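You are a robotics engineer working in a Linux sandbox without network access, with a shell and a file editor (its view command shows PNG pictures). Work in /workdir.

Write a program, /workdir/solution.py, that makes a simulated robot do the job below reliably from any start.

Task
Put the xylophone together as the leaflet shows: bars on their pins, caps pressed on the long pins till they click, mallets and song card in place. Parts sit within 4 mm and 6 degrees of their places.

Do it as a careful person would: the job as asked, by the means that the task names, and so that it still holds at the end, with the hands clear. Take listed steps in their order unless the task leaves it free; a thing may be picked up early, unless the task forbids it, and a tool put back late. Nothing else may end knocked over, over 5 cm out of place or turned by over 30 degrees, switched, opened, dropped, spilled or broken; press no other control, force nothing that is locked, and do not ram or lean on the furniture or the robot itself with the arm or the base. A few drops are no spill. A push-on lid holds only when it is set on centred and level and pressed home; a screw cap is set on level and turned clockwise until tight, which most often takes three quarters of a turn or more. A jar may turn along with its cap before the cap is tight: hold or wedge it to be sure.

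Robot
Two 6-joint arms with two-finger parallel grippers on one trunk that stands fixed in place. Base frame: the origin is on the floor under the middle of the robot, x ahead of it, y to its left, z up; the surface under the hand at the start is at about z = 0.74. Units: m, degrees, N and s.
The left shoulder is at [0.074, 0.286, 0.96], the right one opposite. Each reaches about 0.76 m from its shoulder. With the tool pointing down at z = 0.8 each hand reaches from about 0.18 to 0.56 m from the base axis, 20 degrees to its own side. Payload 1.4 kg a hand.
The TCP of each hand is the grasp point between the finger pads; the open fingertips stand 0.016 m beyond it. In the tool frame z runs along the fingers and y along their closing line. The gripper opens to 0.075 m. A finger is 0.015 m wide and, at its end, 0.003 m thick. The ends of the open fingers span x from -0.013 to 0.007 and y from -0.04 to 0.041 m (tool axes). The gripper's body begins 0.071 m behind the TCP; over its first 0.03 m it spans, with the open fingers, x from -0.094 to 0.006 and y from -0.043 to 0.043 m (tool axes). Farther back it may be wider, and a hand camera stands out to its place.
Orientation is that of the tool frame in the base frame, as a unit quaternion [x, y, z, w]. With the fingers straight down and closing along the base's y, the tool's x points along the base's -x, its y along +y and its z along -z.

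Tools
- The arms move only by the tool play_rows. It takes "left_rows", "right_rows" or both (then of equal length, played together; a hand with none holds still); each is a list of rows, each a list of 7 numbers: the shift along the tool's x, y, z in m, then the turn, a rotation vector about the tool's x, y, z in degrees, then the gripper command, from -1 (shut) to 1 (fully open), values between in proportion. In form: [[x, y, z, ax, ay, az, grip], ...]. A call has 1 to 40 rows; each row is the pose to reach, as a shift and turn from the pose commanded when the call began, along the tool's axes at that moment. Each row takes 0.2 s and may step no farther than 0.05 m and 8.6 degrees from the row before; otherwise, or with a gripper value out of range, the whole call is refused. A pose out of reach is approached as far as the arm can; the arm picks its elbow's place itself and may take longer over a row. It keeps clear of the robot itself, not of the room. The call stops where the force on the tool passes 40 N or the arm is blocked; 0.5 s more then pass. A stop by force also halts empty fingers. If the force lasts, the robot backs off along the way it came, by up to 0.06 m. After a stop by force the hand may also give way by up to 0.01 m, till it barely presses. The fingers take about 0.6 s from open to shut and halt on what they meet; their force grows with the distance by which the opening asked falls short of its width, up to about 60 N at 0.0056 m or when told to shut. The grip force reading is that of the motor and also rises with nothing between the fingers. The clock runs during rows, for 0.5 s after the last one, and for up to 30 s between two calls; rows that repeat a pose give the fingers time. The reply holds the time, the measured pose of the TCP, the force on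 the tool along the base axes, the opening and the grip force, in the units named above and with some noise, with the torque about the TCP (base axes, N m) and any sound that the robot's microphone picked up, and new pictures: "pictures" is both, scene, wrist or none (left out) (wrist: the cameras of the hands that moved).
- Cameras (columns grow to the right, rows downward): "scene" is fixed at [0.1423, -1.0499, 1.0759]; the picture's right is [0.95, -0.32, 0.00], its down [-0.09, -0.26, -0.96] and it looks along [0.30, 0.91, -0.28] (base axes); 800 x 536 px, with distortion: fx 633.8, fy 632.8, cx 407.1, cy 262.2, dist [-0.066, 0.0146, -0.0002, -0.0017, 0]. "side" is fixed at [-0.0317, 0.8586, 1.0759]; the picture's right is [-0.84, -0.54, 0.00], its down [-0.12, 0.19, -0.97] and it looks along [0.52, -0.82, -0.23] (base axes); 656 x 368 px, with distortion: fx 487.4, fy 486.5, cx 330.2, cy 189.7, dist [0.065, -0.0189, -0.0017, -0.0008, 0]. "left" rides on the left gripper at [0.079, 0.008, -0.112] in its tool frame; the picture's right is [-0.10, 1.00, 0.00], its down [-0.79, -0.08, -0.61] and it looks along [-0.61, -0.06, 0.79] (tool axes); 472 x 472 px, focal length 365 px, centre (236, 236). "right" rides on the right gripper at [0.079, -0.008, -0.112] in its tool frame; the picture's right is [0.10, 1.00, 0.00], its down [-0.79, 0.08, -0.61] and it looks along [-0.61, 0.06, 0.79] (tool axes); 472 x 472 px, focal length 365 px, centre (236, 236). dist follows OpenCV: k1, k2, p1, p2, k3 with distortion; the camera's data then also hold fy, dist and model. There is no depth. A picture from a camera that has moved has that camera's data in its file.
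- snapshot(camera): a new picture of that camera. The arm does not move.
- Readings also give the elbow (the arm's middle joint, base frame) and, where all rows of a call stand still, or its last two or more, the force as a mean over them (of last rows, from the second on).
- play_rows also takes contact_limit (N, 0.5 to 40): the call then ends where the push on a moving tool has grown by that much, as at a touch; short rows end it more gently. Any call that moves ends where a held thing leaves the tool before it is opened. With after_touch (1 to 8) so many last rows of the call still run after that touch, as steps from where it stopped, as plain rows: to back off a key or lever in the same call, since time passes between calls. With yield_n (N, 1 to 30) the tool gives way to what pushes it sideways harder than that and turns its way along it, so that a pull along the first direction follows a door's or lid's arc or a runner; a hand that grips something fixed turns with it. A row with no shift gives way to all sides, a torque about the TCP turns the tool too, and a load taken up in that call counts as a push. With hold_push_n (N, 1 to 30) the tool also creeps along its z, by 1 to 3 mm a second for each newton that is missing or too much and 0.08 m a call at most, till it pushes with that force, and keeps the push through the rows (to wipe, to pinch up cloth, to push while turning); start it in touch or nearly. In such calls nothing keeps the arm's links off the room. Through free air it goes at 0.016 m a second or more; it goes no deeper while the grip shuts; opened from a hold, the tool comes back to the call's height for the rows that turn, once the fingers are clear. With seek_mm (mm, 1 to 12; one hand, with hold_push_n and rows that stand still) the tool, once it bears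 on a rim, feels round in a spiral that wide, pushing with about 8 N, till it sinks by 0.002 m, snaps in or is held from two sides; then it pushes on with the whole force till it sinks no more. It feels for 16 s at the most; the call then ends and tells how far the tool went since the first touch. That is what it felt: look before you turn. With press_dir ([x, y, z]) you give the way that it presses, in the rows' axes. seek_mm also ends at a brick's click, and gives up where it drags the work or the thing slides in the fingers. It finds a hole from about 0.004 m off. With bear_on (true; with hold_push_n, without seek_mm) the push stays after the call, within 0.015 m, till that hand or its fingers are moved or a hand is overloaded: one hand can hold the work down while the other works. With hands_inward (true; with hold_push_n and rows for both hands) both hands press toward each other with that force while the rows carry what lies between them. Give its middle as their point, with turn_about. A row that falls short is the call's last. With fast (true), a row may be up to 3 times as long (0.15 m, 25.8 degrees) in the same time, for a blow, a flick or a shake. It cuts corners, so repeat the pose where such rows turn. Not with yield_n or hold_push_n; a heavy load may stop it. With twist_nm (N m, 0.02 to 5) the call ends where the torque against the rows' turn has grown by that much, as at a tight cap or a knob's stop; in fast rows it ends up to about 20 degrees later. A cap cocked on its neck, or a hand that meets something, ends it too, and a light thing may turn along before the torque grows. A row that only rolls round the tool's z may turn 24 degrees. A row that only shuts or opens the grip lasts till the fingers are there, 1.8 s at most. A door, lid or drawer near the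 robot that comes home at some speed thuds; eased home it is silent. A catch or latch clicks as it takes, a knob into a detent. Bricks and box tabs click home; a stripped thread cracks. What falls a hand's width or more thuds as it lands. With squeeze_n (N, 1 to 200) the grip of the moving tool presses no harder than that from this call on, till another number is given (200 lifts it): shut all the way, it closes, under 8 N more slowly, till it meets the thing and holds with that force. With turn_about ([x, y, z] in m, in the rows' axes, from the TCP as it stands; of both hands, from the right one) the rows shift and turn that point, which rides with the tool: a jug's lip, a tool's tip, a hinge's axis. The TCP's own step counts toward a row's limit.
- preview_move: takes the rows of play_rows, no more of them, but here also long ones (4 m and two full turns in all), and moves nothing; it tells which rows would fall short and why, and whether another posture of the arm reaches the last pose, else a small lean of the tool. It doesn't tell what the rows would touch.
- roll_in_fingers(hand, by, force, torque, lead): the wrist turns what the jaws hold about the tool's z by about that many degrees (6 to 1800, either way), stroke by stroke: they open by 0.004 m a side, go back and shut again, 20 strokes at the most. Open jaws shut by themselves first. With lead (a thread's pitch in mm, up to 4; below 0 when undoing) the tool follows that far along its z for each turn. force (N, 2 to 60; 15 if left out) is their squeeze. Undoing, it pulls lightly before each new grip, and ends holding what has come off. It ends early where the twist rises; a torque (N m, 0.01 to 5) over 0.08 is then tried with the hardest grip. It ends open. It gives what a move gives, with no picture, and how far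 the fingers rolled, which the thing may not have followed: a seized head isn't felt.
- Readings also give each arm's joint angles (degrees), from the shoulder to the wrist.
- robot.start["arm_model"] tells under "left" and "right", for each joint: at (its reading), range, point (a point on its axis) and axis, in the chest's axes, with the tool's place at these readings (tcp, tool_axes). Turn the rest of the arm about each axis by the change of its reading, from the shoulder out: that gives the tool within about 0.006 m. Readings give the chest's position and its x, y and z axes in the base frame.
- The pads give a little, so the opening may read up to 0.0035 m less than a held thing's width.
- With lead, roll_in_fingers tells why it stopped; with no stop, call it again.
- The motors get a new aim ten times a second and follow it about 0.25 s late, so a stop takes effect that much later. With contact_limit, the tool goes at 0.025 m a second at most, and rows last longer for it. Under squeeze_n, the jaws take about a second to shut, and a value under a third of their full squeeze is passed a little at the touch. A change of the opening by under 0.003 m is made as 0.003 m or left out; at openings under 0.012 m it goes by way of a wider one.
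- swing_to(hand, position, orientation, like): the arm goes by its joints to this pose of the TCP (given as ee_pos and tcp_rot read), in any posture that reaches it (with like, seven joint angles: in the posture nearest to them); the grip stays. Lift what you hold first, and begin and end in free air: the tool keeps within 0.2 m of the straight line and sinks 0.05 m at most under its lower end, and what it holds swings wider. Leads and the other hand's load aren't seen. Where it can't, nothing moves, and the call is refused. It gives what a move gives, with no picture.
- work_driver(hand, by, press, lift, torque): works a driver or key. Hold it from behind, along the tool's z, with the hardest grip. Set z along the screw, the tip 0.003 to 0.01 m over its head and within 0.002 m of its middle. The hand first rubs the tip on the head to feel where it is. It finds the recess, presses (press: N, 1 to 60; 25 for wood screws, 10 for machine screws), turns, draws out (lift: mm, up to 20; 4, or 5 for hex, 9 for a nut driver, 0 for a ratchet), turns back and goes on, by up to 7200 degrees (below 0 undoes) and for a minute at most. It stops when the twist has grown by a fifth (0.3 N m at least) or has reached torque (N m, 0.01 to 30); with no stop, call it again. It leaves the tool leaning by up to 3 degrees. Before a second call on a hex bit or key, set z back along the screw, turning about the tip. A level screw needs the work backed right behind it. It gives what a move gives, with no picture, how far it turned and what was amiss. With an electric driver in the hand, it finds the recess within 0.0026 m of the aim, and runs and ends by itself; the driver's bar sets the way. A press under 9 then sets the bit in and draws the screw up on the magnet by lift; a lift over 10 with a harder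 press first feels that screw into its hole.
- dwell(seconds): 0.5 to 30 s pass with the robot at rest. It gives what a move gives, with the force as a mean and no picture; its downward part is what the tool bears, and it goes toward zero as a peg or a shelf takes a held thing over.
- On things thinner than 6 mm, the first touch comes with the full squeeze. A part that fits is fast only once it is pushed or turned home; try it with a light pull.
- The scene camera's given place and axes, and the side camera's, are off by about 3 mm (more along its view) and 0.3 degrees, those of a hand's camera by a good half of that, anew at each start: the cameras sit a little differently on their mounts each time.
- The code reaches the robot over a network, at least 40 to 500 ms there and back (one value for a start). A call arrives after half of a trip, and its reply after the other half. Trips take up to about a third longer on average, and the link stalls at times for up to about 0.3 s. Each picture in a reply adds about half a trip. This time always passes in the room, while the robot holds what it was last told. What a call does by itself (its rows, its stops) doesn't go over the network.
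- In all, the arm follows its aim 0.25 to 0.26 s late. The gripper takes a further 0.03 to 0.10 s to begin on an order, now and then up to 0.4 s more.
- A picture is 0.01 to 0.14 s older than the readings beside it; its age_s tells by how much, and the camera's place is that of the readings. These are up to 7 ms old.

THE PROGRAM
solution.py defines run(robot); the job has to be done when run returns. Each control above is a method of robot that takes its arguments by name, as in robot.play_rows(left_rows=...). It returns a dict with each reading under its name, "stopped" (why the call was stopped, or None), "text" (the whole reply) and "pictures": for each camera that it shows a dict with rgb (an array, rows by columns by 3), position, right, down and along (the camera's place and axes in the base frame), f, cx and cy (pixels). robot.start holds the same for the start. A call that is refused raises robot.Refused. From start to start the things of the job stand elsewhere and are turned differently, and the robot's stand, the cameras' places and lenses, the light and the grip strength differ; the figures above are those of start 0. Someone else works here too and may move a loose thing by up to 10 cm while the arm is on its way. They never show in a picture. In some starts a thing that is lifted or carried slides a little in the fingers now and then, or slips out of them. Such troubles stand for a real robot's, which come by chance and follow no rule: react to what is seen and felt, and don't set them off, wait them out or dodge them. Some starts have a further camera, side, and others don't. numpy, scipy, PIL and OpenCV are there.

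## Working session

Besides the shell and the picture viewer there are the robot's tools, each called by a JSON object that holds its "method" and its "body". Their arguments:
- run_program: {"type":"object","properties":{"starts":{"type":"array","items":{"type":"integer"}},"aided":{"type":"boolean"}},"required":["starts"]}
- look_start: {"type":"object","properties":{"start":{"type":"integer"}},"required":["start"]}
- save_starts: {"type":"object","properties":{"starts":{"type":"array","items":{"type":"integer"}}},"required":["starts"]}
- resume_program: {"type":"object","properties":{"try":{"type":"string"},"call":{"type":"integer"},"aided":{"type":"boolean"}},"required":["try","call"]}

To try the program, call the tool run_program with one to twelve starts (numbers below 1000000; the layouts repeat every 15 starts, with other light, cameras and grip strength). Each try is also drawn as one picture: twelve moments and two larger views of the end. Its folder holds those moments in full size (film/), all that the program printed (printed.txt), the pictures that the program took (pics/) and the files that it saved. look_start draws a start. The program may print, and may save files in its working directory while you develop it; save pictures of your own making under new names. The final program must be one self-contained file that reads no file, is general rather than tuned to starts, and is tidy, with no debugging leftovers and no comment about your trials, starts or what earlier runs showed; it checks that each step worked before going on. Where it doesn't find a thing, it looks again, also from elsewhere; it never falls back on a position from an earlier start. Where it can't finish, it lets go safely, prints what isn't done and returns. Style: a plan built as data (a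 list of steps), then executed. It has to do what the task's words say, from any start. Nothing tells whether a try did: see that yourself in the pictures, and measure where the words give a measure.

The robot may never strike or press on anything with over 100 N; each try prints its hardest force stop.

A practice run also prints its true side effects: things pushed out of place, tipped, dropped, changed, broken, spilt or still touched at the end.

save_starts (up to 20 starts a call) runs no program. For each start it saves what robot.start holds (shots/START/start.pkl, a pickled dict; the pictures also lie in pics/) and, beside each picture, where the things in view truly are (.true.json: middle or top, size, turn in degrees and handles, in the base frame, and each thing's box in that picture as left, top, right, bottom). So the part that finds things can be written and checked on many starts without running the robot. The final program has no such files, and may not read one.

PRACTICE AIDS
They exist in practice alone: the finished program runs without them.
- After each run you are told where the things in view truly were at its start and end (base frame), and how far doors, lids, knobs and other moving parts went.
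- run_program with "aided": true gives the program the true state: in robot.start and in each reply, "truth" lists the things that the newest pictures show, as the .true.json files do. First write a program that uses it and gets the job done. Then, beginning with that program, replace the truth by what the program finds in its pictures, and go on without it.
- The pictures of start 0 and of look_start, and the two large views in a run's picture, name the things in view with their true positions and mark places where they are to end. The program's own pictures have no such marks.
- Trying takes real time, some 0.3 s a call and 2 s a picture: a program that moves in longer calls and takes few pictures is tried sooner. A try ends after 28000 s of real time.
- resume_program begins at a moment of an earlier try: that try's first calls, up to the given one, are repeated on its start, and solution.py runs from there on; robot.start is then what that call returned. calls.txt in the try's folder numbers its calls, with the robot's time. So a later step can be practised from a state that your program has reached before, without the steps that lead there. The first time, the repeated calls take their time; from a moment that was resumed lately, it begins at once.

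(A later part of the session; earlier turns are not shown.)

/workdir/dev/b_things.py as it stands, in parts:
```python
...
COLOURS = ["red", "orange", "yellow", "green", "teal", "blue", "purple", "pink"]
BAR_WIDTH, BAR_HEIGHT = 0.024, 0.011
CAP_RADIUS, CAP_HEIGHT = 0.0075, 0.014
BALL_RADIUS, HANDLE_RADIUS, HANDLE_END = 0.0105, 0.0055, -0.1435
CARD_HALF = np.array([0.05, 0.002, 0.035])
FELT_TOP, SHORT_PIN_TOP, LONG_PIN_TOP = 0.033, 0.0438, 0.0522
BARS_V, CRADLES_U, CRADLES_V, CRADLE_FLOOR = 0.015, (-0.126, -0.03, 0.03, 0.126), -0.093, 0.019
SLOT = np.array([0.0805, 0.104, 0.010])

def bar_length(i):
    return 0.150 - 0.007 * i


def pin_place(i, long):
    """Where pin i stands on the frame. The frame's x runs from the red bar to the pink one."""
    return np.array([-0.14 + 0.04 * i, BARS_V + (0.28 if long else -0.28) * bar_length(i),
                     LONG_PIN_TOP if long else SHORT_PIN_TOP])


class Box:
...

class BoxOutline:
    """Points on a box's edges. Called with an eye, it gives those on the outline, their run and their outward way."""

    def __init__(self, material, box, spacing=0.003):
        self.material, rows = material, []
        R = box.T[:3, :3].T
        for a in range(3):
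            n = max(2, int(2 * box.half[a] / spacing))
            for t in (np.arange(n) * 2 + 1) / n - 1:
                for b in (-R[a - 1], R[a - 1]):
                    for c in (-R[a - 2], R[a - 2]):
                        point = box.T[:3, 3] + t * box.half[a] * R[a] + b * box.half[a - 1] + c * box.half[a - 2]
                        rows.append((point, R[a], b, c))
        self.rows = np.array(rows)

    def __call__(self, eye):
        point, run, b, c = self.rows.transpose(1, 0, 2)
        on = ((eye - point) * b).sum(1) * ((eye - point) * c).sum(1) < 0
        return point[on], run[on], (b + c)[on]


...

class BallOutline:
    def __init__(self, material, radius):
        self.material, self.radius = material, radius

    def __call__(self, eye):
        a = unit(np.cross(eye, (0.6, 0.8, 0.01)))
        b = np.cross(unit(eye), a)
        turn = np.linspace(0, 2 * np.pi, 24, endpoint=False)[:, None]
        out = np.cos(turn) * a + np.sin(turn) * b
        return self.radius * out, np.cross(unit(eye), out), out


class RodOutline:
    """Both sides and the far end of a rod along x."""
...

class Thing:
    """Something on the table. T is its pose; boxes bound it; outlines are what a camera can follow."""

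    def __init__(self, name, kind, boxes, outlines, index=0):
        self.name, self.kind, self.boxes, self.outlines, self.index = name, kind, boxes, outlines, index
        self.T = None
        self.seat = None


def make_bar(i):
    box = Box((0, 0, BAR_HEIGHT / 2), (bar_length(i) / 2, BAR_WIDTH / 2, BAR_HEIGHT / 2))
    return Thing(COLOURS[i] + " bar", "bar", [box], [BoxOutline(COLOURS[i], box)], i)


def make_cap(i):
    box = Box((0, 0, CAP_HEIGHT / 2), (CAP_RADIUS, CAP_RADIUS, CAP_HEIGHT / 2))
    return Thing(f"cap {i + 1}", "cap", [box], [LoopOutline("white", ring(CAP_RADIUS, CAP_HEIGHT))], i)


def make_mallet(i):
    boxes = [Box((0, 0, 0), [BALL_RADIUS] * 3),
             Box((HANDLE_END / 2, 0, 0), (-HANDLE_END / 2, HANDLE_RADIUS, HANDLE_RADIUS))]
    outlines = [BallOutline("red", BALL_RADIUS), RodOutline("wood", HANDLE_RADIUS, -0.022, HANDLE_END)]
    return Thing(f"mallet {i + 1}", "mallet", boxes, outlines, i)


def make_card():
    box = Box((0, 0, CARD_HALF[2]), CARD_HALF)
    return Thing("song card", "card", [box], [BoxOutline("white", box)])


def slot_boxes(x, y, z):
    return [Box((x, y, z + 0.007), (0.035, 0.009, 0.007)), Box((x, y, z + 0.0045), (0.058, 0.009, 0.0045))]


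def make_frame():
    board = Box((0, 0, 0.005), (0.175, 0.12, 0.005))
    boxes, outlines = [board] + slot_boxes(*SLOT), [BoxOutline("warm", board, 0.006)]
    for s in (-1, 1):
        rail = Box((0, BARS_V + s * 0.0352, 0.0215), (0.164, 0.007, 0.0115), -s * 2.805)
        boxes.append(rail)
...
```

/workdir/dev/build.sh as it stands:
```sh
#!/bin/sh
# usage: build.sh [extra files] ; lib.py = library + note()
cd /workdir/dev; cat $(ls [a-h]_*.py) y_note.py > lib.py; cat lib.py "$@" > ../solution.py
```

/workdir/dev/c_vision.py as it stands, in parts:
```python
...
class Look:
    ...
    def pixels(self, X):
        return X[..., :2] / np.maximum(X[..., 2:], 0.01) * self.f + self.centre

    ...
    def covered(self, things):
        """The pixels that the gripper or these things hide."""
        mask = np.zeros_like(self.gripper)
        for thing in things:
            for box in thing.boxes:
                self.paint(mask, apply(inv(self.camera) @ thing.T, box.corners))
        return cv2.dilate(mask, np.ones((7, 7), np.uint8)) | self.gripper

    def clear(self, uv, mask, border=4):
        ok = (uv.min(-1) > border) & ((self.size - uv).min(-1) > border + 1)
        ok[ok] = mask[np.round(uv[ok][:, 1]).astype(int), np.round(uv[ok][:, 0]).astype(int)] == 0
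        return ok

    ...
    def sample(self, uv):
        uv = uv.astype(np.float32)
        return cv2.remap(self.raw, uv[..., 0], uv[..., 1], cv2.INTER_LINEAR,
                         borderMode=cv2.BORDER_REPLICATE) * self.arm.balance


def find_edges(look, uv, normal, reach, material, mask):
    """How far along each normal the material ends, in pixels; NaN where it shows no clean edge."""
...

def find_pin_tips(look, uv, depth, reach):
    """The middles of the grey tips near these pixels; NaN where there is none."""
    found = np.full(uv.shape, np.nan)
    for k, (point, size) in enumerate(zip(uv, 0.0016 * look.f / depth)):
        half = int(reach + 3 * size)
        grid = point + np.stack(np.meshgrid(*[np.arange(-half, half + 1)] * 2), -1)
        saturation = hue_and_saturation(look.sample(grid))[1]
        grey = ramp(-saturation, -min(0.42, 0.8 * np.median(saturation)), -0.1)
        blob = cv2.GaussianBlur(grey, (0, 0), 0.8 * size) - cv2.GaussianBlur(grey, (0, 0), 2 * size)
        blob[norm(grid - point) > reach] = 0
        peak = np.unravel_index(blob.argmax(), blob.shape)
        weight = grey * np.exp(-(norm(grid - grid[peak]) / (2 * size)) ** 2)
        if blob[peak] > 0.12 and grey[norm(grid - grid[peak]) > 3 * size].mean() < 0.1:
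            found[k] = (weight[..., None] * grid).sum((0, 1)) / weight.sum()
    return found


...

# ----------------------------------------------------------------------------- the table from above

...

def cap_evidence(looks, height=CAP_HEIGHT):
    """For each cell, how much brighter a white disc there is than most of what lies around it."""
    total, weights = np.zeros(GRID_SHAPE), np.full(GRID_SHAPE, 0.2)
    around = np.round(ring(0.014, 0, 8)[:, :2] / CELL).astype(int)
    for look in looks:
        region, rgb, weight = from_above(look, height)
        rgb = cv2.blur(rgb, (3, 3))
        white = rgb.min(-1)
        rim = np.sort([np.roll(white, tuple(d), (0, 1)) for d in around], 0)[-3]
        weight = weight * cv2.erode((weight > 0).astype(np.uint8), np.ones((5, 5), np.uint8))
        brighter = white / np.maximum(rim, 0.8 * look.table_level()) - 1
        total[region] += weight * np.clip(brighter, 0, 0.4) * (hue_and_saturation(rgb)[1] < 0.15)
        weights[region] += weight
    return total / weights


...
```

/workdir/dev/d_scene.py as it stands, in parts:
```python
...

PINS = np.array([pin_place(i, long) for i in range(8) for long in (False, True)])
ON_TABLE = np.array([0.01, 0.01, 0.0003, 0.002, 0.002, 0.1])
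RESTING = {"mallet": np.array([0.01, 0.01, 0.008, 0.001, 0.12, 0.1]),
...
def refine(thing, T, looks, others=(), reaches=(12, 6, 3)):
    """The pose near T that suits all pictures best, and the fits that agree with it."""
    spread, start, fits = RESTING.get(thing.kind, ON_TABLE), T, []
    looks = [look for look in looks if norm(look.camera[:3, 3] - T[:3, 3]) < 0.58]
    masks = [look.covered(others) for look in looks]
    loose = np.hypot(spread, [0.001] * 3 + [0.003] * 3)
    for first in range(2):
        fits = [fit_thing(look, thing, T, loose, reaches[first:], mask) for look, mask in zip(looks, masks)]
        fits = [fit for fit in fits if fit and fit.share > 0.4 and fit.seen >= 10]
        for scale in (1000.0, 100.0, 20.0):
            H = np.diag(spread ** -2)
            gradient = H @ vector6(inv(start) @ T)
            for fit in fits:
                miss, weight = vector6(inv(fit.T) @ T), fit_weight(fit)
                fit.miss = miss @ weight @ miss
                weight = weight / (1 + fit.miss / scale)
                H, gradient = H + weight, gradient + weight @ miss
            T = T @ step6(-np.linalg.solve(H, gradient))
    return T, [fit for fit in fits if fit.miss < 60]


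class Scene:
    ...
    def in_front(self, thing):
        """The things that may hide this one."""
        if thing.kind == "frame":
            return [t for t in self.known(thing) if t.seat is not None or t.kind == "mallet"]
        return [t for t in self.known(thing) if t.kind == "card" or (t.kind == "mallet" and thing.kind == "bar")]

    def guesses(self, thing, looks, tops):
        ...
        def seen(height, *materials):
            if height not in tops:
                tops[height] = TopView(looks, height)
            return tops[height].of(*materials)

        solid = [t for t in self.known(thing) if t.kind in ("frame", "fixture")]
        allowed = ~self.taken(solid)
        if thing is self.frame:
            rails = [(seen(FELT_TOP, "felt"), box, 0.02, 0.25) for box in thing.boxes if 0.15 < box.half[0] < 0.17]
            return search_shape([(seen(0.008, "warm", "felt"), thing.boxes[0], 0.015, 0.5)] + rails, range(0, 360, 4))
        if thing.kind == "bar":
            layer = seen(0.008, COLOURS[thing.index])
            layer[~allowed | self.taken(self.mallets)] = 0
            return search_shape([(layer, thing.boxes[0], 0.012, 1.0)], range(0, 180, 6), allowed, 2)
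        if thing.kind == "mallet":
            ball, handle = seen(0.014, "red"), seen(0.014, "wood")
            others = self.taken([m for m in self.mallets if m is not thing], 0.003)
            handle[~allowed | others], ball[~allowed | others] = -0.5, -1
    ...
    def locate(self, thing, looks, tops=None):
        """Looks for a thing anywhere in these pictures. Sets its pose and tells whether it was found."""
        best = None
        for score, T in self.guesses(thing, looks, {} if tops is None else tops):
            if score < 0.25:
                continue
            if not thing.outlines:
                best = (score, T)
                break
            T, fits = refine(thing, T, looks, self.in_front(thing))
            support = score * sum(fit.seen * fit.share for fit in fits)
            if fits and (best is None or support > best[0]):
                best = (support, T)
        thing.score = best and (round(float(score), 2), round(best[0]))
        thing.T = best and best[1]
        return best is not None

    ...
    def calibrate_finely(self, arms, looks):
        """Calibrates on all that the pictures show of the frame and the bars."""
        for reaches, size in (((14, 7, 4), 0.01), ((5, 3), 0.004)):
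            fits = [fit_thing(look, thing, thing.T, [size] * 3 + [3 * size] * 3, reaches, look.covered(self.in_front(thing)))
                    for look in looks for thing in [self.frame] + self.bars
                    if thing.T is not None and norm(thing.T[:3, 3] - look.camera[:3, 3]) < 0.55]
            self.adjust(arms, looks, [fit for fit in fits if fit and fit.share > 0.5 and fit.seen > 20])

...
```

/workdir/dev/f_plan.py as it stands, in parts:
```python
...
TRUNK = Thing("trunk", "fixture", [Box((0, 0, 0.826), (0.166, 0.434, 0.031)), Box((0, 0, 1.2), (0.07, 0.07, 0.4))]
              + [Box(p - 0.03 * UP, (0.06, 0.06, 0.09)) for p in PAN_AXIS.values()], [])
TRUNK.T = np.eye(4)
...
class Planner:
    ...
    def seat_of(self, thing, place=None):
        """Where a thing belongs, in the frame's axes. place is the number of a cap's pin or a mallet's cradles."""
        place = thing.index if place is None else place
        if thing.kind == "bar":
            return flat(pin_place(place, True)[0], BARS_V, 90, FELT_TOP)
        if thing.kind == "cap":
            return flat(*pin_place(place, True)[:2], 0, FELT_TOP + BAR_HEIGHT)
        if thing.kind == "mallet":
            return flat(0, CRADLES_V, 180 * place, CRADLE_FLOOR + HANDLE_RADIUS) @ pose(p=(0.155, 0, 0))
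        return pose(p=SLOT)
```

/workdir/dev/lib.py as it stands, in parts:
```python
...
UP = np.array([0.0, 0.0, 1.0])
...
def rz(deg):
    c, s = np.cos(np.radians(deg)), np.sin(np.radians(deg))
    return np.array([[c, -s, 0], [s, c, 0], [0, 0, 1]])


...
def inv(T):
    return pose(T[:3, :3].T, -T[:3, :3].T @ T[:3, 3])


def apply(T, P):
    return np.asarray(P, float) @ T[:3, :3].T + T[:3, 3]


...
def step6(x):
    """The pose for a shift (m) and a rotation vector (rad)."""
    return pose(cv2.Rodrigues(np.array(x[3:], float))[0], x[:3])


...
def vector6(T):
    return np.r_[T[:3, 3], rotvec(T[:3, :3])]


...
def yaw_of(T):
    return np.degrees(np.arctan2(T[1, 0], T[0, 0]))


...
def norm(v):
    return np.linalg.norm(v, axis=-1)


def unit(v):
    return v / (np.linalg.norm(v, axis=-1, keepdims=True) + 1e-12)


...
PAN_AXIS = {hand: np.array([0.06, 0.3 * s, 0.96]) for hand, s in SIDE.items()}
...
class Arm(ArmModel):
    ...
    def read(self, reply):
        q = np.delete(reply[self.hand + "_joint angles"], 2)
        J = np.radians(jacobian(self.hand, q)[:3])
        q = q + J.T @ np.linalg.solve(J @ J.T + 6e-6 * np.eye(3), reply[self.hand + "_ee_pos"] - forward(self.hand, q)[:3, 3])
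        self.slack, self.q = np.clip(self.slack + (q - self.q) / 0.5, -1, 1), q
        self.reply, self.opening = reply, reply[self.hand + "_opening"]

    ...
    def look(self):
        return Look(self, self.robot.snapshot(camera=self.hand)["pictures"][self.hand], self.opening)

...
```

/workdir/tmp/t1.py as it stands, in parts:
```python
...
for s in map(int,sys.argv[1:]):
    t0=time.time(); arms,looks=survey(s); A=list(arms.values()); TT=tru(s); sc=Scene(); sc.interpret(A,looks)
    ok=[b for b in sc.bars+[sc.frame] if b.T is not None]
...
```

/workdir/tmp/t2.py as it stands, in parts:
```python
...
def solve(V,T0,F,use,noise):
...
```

View /workdir/tmp/a.png

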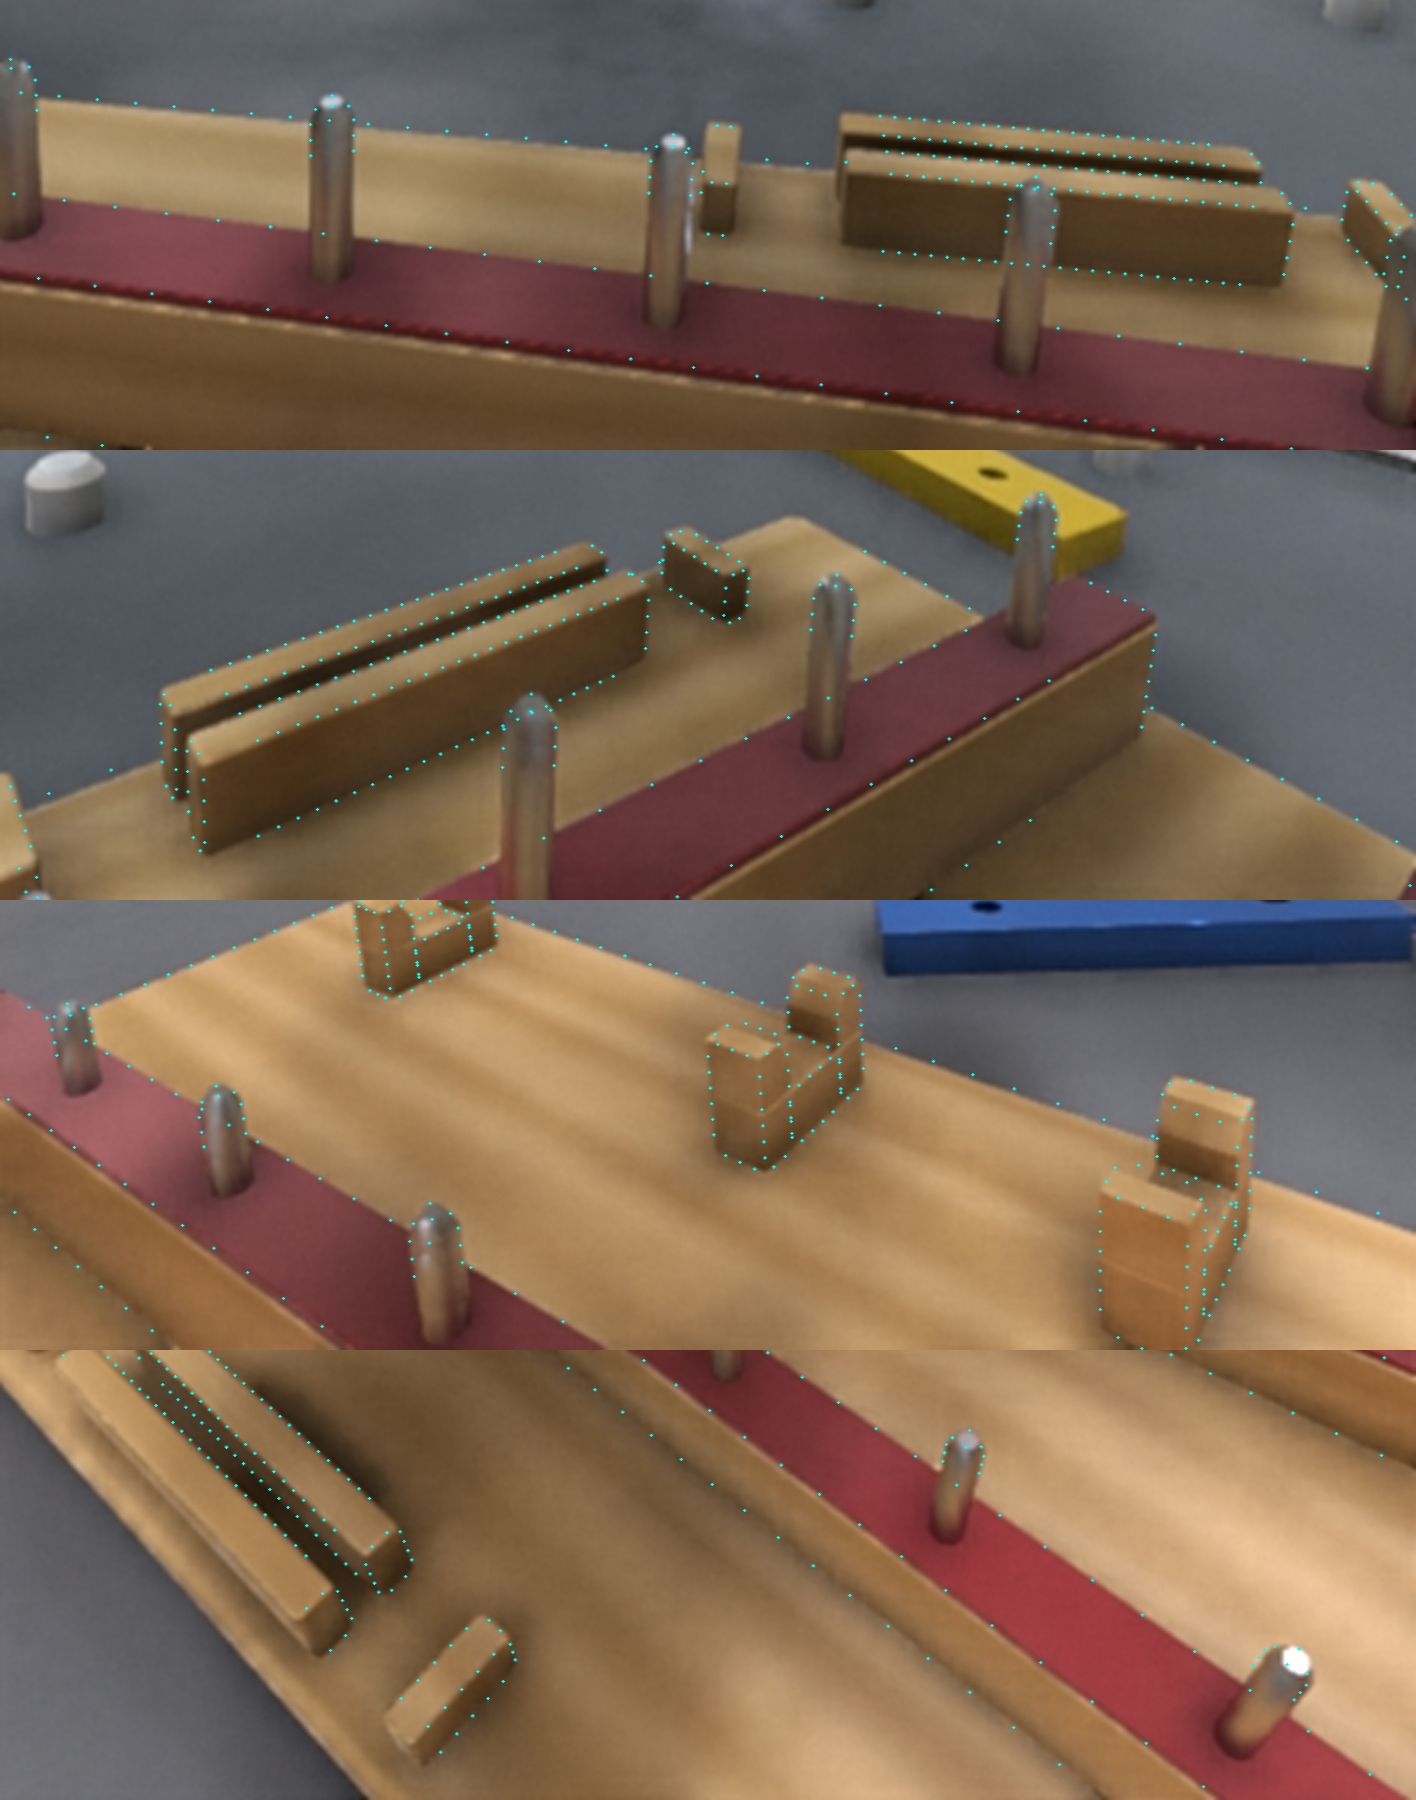

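```bash
cd /workdir
python3 - <<'EOF'
p='/workdir/dev/b_things.py'; s=open(p).read()
s=s.replace('''FELT_TOP, SHORT_PIN_TOP, LONG_PIN_TOP = 0.033, 0.0438, 0.0522
BARS_V, CRADLES_U, CRADLES_V, CRADLE_FLOOR = 0.015, (-0.126, -0.03, 0.03, 0.126), -0.093, 0.019
SLOT = np.array([0.0805, 0.104, 0.010])''','''BOARD_TOP, FELT_TOP, SHORT_PIN_TOP, LONG_PIN_TOP, CAP_SEAT = 0.0138, 0.0357, 0.049, 0.058, 0.049
BARS_V, CRADLES_U, CRADLES_V, CRADLE_FLOOR = 0.015, (-0.126, -0.03, 0.03, 0.126), -0.0937, 0.0233
SLOT = np.array([0.0805, 0.1053, BOARD_TOP])''')
a=s.index('class BoxOutline:'); b=s.index('class BallOutline:')
s=s[:a]+'''def box_edges(box, spacing=0.003):
    """Points on a box's edges, each with the edge's run and the normals of the two faces that meet there."""
    rows, R = [], box.T[:3, :3].T
    for a in range(3):
        n = int(2 * box.half[a] / spacing + 0.5)
        for t in (np.arange(n) * 2 + 1) / max(n, 1) - 1:
            rows += [(box.T[:3, 3] + t * box.half[a] * R[a] + b * box.half[a - 1] + c * box.half[a - 2], R[a], b, c)
                     for b in (-R[a - 1], R[a - 1]) for c in (-R[a - 2], R[a - 2])]
    return rows


def round_edges(profile, centre=(0, 0, 0), count=24, sides=()):
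    """The same for an upright turned shape. The profile runs over its faces, as radius and height.

    sides are further points of the profile, on upright faces, that show where these turn away from the eye.
    """
    profile, rows = np.array([(r, 0, z) for r, z in profile]), []
    normals = np.cross((0, 1, 0), unit(np.diff(profile, axis=0)))
    for angle in np.arange(count) * 360 / count:
        R, before, after = rz(angle), rz(angle - 180 / count), rz(angle + 180 / count)
        rows += [(centre + R @ p, R[:, 1], R @ b, R @ c) for p, b, c in zip(profile[1:], normals, normals[1:])]
        rows += [(centre + R @ (r, 0, z), UP, before[:, 0], after[:, 0]) for r, z in sides]
    return rows


class Outline:
    """Called with an eye, it gives the points that show as edges, their run and their outward way.

    With creases these include the edges between two faces that the eye sees.
    """

    def __init__(self, material, rows, creases=False):
        self.material, self.rows, self.creases = material, np.array(rows).transpose(1, 0, 2), creases

    def __call__(self, eye):
        point, run, b, c = self.rows
        low, high = np.sort([(unit(eye - point) * normal).sum(1) for normal in (b, c)], 0)
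        on = (low < 0) & (high > 0) | self.creases & (low > 0.12)
        return point[on], run[on], (b + c)[on]


'''+s[b:]
a=s.index('class Thing:')
s=s[:a]+'''class Thing:
    """Something on the table, at the pose T. Boxes bound it. A camera finds it by its outlines, which go by
    colour, and from near by its details, which go by contrast. seat is its pose on the frame once it is there."""

    def __init__(self, name, kind, boxes, outlines=(), details=(), index=0):
        self.name, self.kind, self.index = name, kind, index
        self.boxes, self.outlines, self.details = boxes, list(outlines), list(details)
        self.T = self.seat = None


def make_bar(i):
    box = Box((0, 0, BAR_HEIGHT / 2), (bar_length(i) / 2, BAR_WIDTH / 2, BAR_HEIGHT / 2))
    holes = [row for x in (-0.28, 0.28) for row in round_edges(
        [(0.01, BAR_HEIGHT), (HOLE_RADIUS, BAR_HEIGHT), (HOLE_RADIUS, 0)], (x * bar_length(i), 0, 0), 20)]
    holes = [(point, run, -b, -c) for point, run, b, c in holes]
    return Thing(COLOURS[i] + " bar", "bar", [box], [Outline(COLOURS[i], box_edges(box))], [Outline(None, holes, True)], i)


def make_cap(i):
    box = Box((0, 0, CAP_HEIGHT / 2), (CAP_RADIUS, CAP_RADIUS, CAP_HEIGHT / 2))
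    profile = [(0, 0), (CAP_RADIUS, 0), (CAP_RADIUS, CAP_SHOULDER), (CAP_CROWN, CAP_HEIGHT), (0, CAP_HEIGHT)]
    sides = [(CAP_RADIUS, z) for z in np.linspace(0.002, CAP_SHOULDER - 0.001, 4)]
    bright = round_edges([(0, CAP_SHOULDER - 0.005), (CAP_RADIUS, CAP_SHOULDER), (0, CAP_SHOULDER)])
    bright = [(point, run, UP, unit(point * (1, 1, 0)) - 9 * UP) for point, run, _, _ in bright]
    return Thing(f"cap {i + 1}", "cap", [box], [Outline("white", bright)],
                 [Outline(None, round_edges(profile, count=36, sides=sides))], i)


def make_mallet(i):
    boxes = [Box((0, 0, 0), [BALL_RADIUS] * 3),
             Box((HANDLE_END / 2, 0, 0), (-HANDLE_END / 2, HANDLE_RADIUS, HANDLE_RADIUS))]
    outlines = [BallOutline("red", BALL_RADIUS), RodOutline("wood", HANDLE_RADIUS, -0.022, HANDLE_END)]
    return Thing(f"mallet {i + 1}", "mallet", boxes, outlines, index=i)


def make_card():
    box = Box((0, 0, CARD_HALF[2]), CARD_HALF)
    return Thing("song card", "card", [box], [Outline("white", box_edges(box))])


def slot_boxes(x, y, z):
    return [Box((x, y + s * 0.0057, z + 0.0068), (0.035, 0.0032, 0.0068)) for s in (-1, 1)] + \\
           [Box((x + s * 0.0554, y, z + 0.0046), (0.0028, 0.0087, 0.0046)) for s in (-1, 1)]


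def make_frame():
    board = Box((0, 0, 0.0082), (0.175, 0.12, 0.0056))
    rails = [Box((0, BARS_V + s * 0.0353, 0.0247), (0.165, 0.007, 0.011), -s * 2.81) for s in (-1, 1)]
    felts = [Box(rail.T[:3, 3] + 0.0103 * UP, (0.165, 0.007, 0.0007), yaw_of(rail.T)) for rail in rails]
    blocks = slot_boxes(*SLOT) + [Box((u, CRADLES_V + s * 0.0105, 0.0234), (0.005, 0.0035, 0.0096))
                                  for u in CRADLES_U for s in (-1, 1)]
    floors = [Box((u, CRADLES_V, 0.0185), (0.005, 0.007, 0.0048)) for u in CRADLES_U]
    tips = [pin_place(i, long) for i in range(8) for long in (False, True)]
    pins = [Box(tip * (1, 1, 0.5), (0.002, 0.002, tip[2] / 2)) for tip in tips]
    pin_edges = [row for tip in tips for row in round_edges([(0.0024, -0.0024), (0.0012, 0), (0, 0)], tip, 12,
                                                            [(0.0024, z) for z in np.linspace(-0.0025, -0.01, 6)])]
    outlines = [Outline("warm", box_edges(board, 0.006)), Outline("felt", [r for f in felts for r in box_edges(f, 0.004)])]
    details = [Outline(None, pin_edges), Outline(None, [row for box in blocks for row in box_edges(box, 0.004)], True)]
    return Thing("frame", "frame", [board, *rails, *blocks, *floors, *pins], outlines, details)


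def make_stand():
    base = Box((0, 0, 0.003), (0.0675, 0.025, 0.003))
    return Thing("card stand", "fixture", [base] + slot_boxes(0, 0, 0.006), [Outline("warm", box_edges(base))])


def make_rack():
    base = Box((0, 0, 0.003), (0.0575, 0.0425, 0.003))
    posts = [Box((x, 0, 0.013), (0.01, 0.04, 0.013)) for x in (-0.046, 0.046)]
    return Thing("mallet rack", "fixture", [base] + posts, [Outline("warm", box_edges(base))])


def make_leaflet():
    """It leans back from its foot, along its x."""
    return Thing("leaflet", "fixture", [Box((0.09 + 0.025 * k, 0, 0.045 * k + 0.0225), (0.1, 0.23, 0.0225)) for k in range(6)])
'''
s=s.replace("BAR_WIDTH, BAR_HEIGHT = 0.024, 0.011","BAR_WIDTH, BAR_HEIGHT, HOLE_RADIUS = 0.024, 0.011, 0.0034").replace("CAP_RADIUS, CAP_HEIGHT = 0.0075, 0.014","CAP_RADIUS, CAP_CROWN, CAP_SHOULDER, CAP_HEIGHT = 0.0075, 0.0052, 0.0108, 0.014")
s=s.replace("normals = np.cross((0, 1, 0), unit(np.diff(profile, axis=0)))","normals = np.cross((0, 1, 0), unit(np.diff(profile, axis=0)))")
s=s.replace('''[(0.01, BAR_HEIGHT), (HOLE_RADIUS, BAR_HEIGHT), (HOLE_RADIUS, 0)], (x * bar_length(i), 0, 0), 20)]
    holes = [(point, run, -b, -c) for point, run, b, c in holes]''','''[(0.01, BAR_HEIGHT), (HOLE_RADIUS, BAR_HEIGHT), (HOLE_RADIUS, 0)], (x * bar_length(i), 0, 0), 20)]''')
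s=s.replace('''    bright = round_edges([(0, CAP_SHOULDER - 0.005), (CAP_RADIUS, CAP_SHOULDER), (0, CAP_SHOULDER)])
    bright = [(point, run, UP, unit(point * (1, 1, 0)) - 9 * UP) for point, run, _, _ in bright]
''','''    bright = round_edges([(0, CAP_SHOULDER - 0.001), (CAP_RADIUS, CAP_SHOULDER), (0, CAP_SHOULDER + 0.001)])
''')
open(p,'w').write(s)

p='/workdir/dev/c_vision.py'; s=open(p).read()
a=s.index('def find_pin_tips('); b=s.index('# ----------------------------------------------------------------------------- the table from above')
s=s[:a]+'''def contrast(look, uv, normal):
    """How much the colour changes across these pixels."""
    a, b = (np.log(look.sample(uv + side * normal) + 15) for side in (-0.75, 0.75))
    return norm(a - b)


def find_contrast(look, uv, normal, reach):
    """How far along each normal the nearest strong edge of any kind lies; NaN where there is none."""
    steps = np.arange(-reach - 0.5, reach + 1, 0.5)
    strength = contrast(look, uv[:, None] + steps[:, None] * normal[:, None], normal[:, None])
    best = 1 + np.argmax((strength * (1 - 0.5 * (steps / reach) ** 2))[:, 1:-1], 1)
    before, peak, after = (strength[np.arange(len(uv)), best + k] for k in (-1, 0, 1))
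    offset = steps[best] + 0.25 * (before - after) / (before - 2 * peak + after - 1e-9)
    return np.where((peak > 0.1) & (peak >= np.maximum(before, after)), offset, np.nan)


def hidden(points, eye, boxes):
    """Which points lie behind one of the boxes, given as pose and half size, as seen from the eye."""
    T, half = np.array([inv(T) for T, _ in boxes]), np.array([half for _, half in boxes])[:, None]
    start = np.einsum("bij,nj->bni", T[:, :3, :3], points) + T[:, None, :3, 3]
    way = (T[:, :3, :3] @ eye + T[:, :3, 3])[:, None] - start + 1e-12
    first, last = np.sort([(-half - start) / way, (half - start) / way], 0)
    return (np.maximum(first.max(-1), 0) < np.minimum(last.min(-1), 1)).any(0)


class Fit:
    """A thing as one picture shows it: its pose in the camera, how sure that is, and how much of it was seen."""

    def __init__(self, look, thing, in_camera, information, seen, expected):
        self.look, self.thing, self.in_camera, self.information = look, thing, in_camera, information
        self.seen, self.share = seen, seen / max(expected, 1)
        self.T = look.camera @ in_camera


def project_outline(look, outline, Z):
    """The points of an outline that lie before the camera, their pixels and their outward normals there."""
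    points, run, out = outline(inv(Z)[:3, 3])
    uv = look.pixels(apply(Z, points))
    normal = unit(look.pixels(apply(Z, points + 1e-4 * run)) - uv)[:, ::-1] * (1, -1)
    normal *= np.where(((look.pixels(apply(Z, points + 1e-4 * out)) - uv) * normal).sum(1, keepdims=True) < 0, -1, 1)
    depth = apply(Z, points)[:, 2]
    ok = (depth > 0.04) & (depth < (1.0 if outline.material else 0.26))
    return points[ok], uv[ok], normal[ok]


def match_outline(look, thing, outline, Z, reach, others, mask):
    """Rows of a model point, the pixel where it is found or NaN, the normal, and whether that went by colour."""
    points, uv, normal = project_outline(look, outline, Z)
    ok = look.clear(uv + 3 * normal, mask) & look.clear(uv - 3 * normal, mask)
    if outline.material is None:
        ok = look.clear(uv, look.gripper)
        boxes = [(box.T, box.half - 0.0006) for box in thing.boxes if thing.kind == "frame"]
        boxes += [(inv(look.camera @ Z) @ other.T @ box.T, box.half + 0.001) for other in others for box in other.boxes]
        if boxes and ok.any():
            ok[ok] = ~hidden(points[ok], inv(Z)[:3, 3], boxes)
    if not ok.any():
        return np.zeros((0, 8))
    points, uv, normal = points[ok], uv[ok], normal[ok]
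    offset = (find_edges(look, uv, normal, reach, outline.material, mask) if outline.material
              else find_contrast(look, uv, normal, reach))
    return np.c_[points, uv + offset[:, None] * normal, normal, np.full(len(uv), outline.material is not None)]


def fit_thing(look, thing, T, spread, reaches=(10, 5, 3), others=(), by_colour=True):
    """Moves the pose T until the thing's edges lie on the picture's. The others may hide parts of it.

    spread is the covariance of T, or its six standard deviations, in the thing's own axes.
    """
    prior = np.linalg.inv(spread if np.ndim(spread) == 2 else np.diag(np.square(spread)))
    mask = look.covered(others)
    Z = start = inv(look.camera) @ T
    swell = 0.0
    for reach in reaches:
        outlines = thing.outlines * by_colour + thing.details * (reach <= 4)
        expected = np.concatenate([match_outline(look, thing, o, Z, reach, others, mask) for o in outlines])
        matches = expected[np.isfinite(expected[:, 3])]
        if len(matches) < 8:
            return None
        points, target, normal, coloured = matches[:, :3], matches[:, 3:5], matches[:, 5:7], matches[:, 7]
        for scale in np.geomspace(max(reach / 2, 1.0), max(reach / 8, 0.7), 5):
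            X = apply(Z, points)
            miss = ((look.pixels(X) - target) * normal).sum(1) + swell * coloured
            slope = np.c_[normal, -(normal * X[:, :2]).sum(1) / X[:, 2]] * look.f / X[:, 2:] @ Z[:3, :3]
            J = np.c_[slope, np.cross(points, slope), coloured]
            weight = 1 / (1 + (miss / scale) ** 2) ** 2
            H = J.T @ (J * weight[:, None]) + np.diag([0] * 6 + [8.0])
            gradient = J.T @ (weight * miss) + np.r_[prior @ vector6(inv(start) @ Z), 8.0 * swell]
            move = -np.linalg.solve(H + np.pad(prior, (0, 1)), gradient)
            Z, swell = Z @ step6(move[:6]), swell + move[6]
    information = H[:6, :6] - np.outer(H[:6, 6], H[6, :6]) / H[6, 6]
    fit = Fit(look, thing, Z, information, int((np.abs(miss[coloured == by_colour]) < 1.3).sum()),
              (expected[:, 7] == by_colour).sum())
    fit.debug = (points, target, normal, coloured, miss, swell)
    return fit


def best_match(look, thing, poses):
    """The one of these nearby poses whose details lie best on the picture's edges, and how well."""
    scores = []
    for T in poses:
        _, uv, normal = (np.concatenate(part) for part in
                         zip(*[project_outline(look, o, inv(look.camera) @ T) for o in thing.details]))
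        strength = contrast(look, uv[None], normal[None])[0] * look.clear(uv, look.gripper) if len(uv) else [0]
        scores.append(np.minimum(strength, 0.3).mean())
    return poses[np.argmax(scores)], max(scores)


'''+s[b:]
s=s.replace('''        """The pixels that the gripper or these things hide."""
''','''        """The pixels that the gripper or these things hide."""
        if not things:
            return self.gripper
''')
s=s.replace("def cap_evidence(looks, height=CAP_HEIGHT):","def cap_evidence(looks, height=0.012):")
open(p,'w').write(s)

p='/workdir/dev/d_scene.py'; s=open(p).read()
s=s.replace("PINS = np.array([pin_place(i, long) for i in range(8) for long in (False, True)])\n","")
s=s.replace("    masks = [look.covered(others) for look in looks]\n","").replace("reaches[first:], mask) for look, mask in zip(looks, masks)]","reaches[first:], others) for look in looks]")
s=s.replace("look.covered(self.in_front(thing)))","self.in_front(thing))")
s=s.replace("for box in thing.boxes if 0.15 < box.half[0] < 0.17]","for box in thing.boxes[1:3]]").replace('seen(0.008, "warm", "felt")','seen(0.011, "warm", "felt")')
open(p,'w').write(s)
p='/workdir/dev/f_plan.py'; s=open(p).read()
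s=s.replace("for p in PAN_AXIS.values()], [])","for p in PAN_AXIS.values()])").replace("0, FELT_TOP + BAR_HEIGHT)","0, CAP_SEAT)")
open(p,'w').write(s)
EOF
sed -i 's/sc.interpret(A,looks)/sc.sketch(A,looks); sc.complete(A,looks)/' tmp/t1.py; dev/build.sh; (python3 tmp/t1.py 11 0 9 > tmp/o1.txt 2>&1 &) ; python3 tmp/t1.py 3 5 14; sleep 3; cat tmp/o1.txt
```

```text
3 33 gauge [ 1. -1.] 0.2 bars [1.1 2.5 0.4] caps [0.9 1.8 1.4 3.3] mal [1.6 1.6] card 1.0 missing []
     mal:0.79/432 mal:0.44/388 car:0.5/136 son:1.0/276 mal:0.72/205 lea:0.64/1 cap:1.18/57 cap:1.18/293 cap:1.17/113 cap:1.17/132 cap:1.17/56 cap:1.16/94 cap:1.16/212 cap:1.1/152
5 30 gauge [ 3. -0.] -0.1 bars [1.2 2.2 0.5] caps [1.2 2.2 1.3 1.6] mal [2.7 1.2] card 2.1 missing []
     mal:0.85/274 mal:0.39/142 car:0.51/182 son:1.0/308 mal:0.67/69 lea:0.77/1 cap:1.18/280 cap:1.18/247 cap:1.17/141 cap:1.17/141 cap:1.16/93 cap:1.16/195 cap:1.16/264 cap:1.16/117
14 35 gauge [-14.   1.] 0.2 bars [1.2 2.1 0.5] caps [1.5 1.4 1.8 0.4] mal [1.3 1.5] card 2.1 missing []
     mal:0.76/296 mal:0.41/285 car:0.55/76 son:1.0/168 mal:0.71/124 lea:0.73/1 cap:1.16/56 cap:1.16/111 cap:1.15/69 cap:1.14/75 cap:1.14/110 cap:1.11/104 cap:1.1/212 cap:1.04/235
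11 34 gauge [-1. -2.] 0.5 bars [0.9 2.3 0.5] caps [1.2 1.9 2.1 1.2] mal [1.6 2.7] card 2.1 missing []
     mal:0.81/444 mal:0.45/149 car:0.53/161 son:1.0/253 mal:0.69/94 lea:0.75/1 cap:1.18/184 cap:1.17/291 cap:1.17/232 cap:1.17/184 cap:1.17/83 cap:1.16/157 cap:1.16/89 cap:1.15/98
0 30 gauge [2. 1.] 0.2 bars [1.2 1.3 0.5] caps [0.7 1.  0.6 0.8] mal [2.2 1.3] card 1.5 missing []
     mal:0.68/269 mal:0.38/186 car:0.55/134 son:1.0/251 mal:0.72/143 lea:0.66/1 cap:1.16/56 cap:1.14/137 cap:1.14/82 cap:1.13/208 cap:1.13/217 cap:1.11/146 cap:1.06/289 cap:1.03/205
9 34 gauge [-4. -1.] 0.5 bars [1.3 1.  0.6] caps [1.8 0.4 1.1 2.2] mal [2.4 0.9] card 0.7 missing []
     mal:0.59/479 mal:0.36/110 car:0.48/114 son:1.0/195 mal:0.71/229 lea:0.76/1 cap:1.18/85 cap:1.18/361 cap:1.18/115 cap:1.17/82 cap:1.17/56 cap:1.17/123 cap:1.17/56 cap:1.16/67
```

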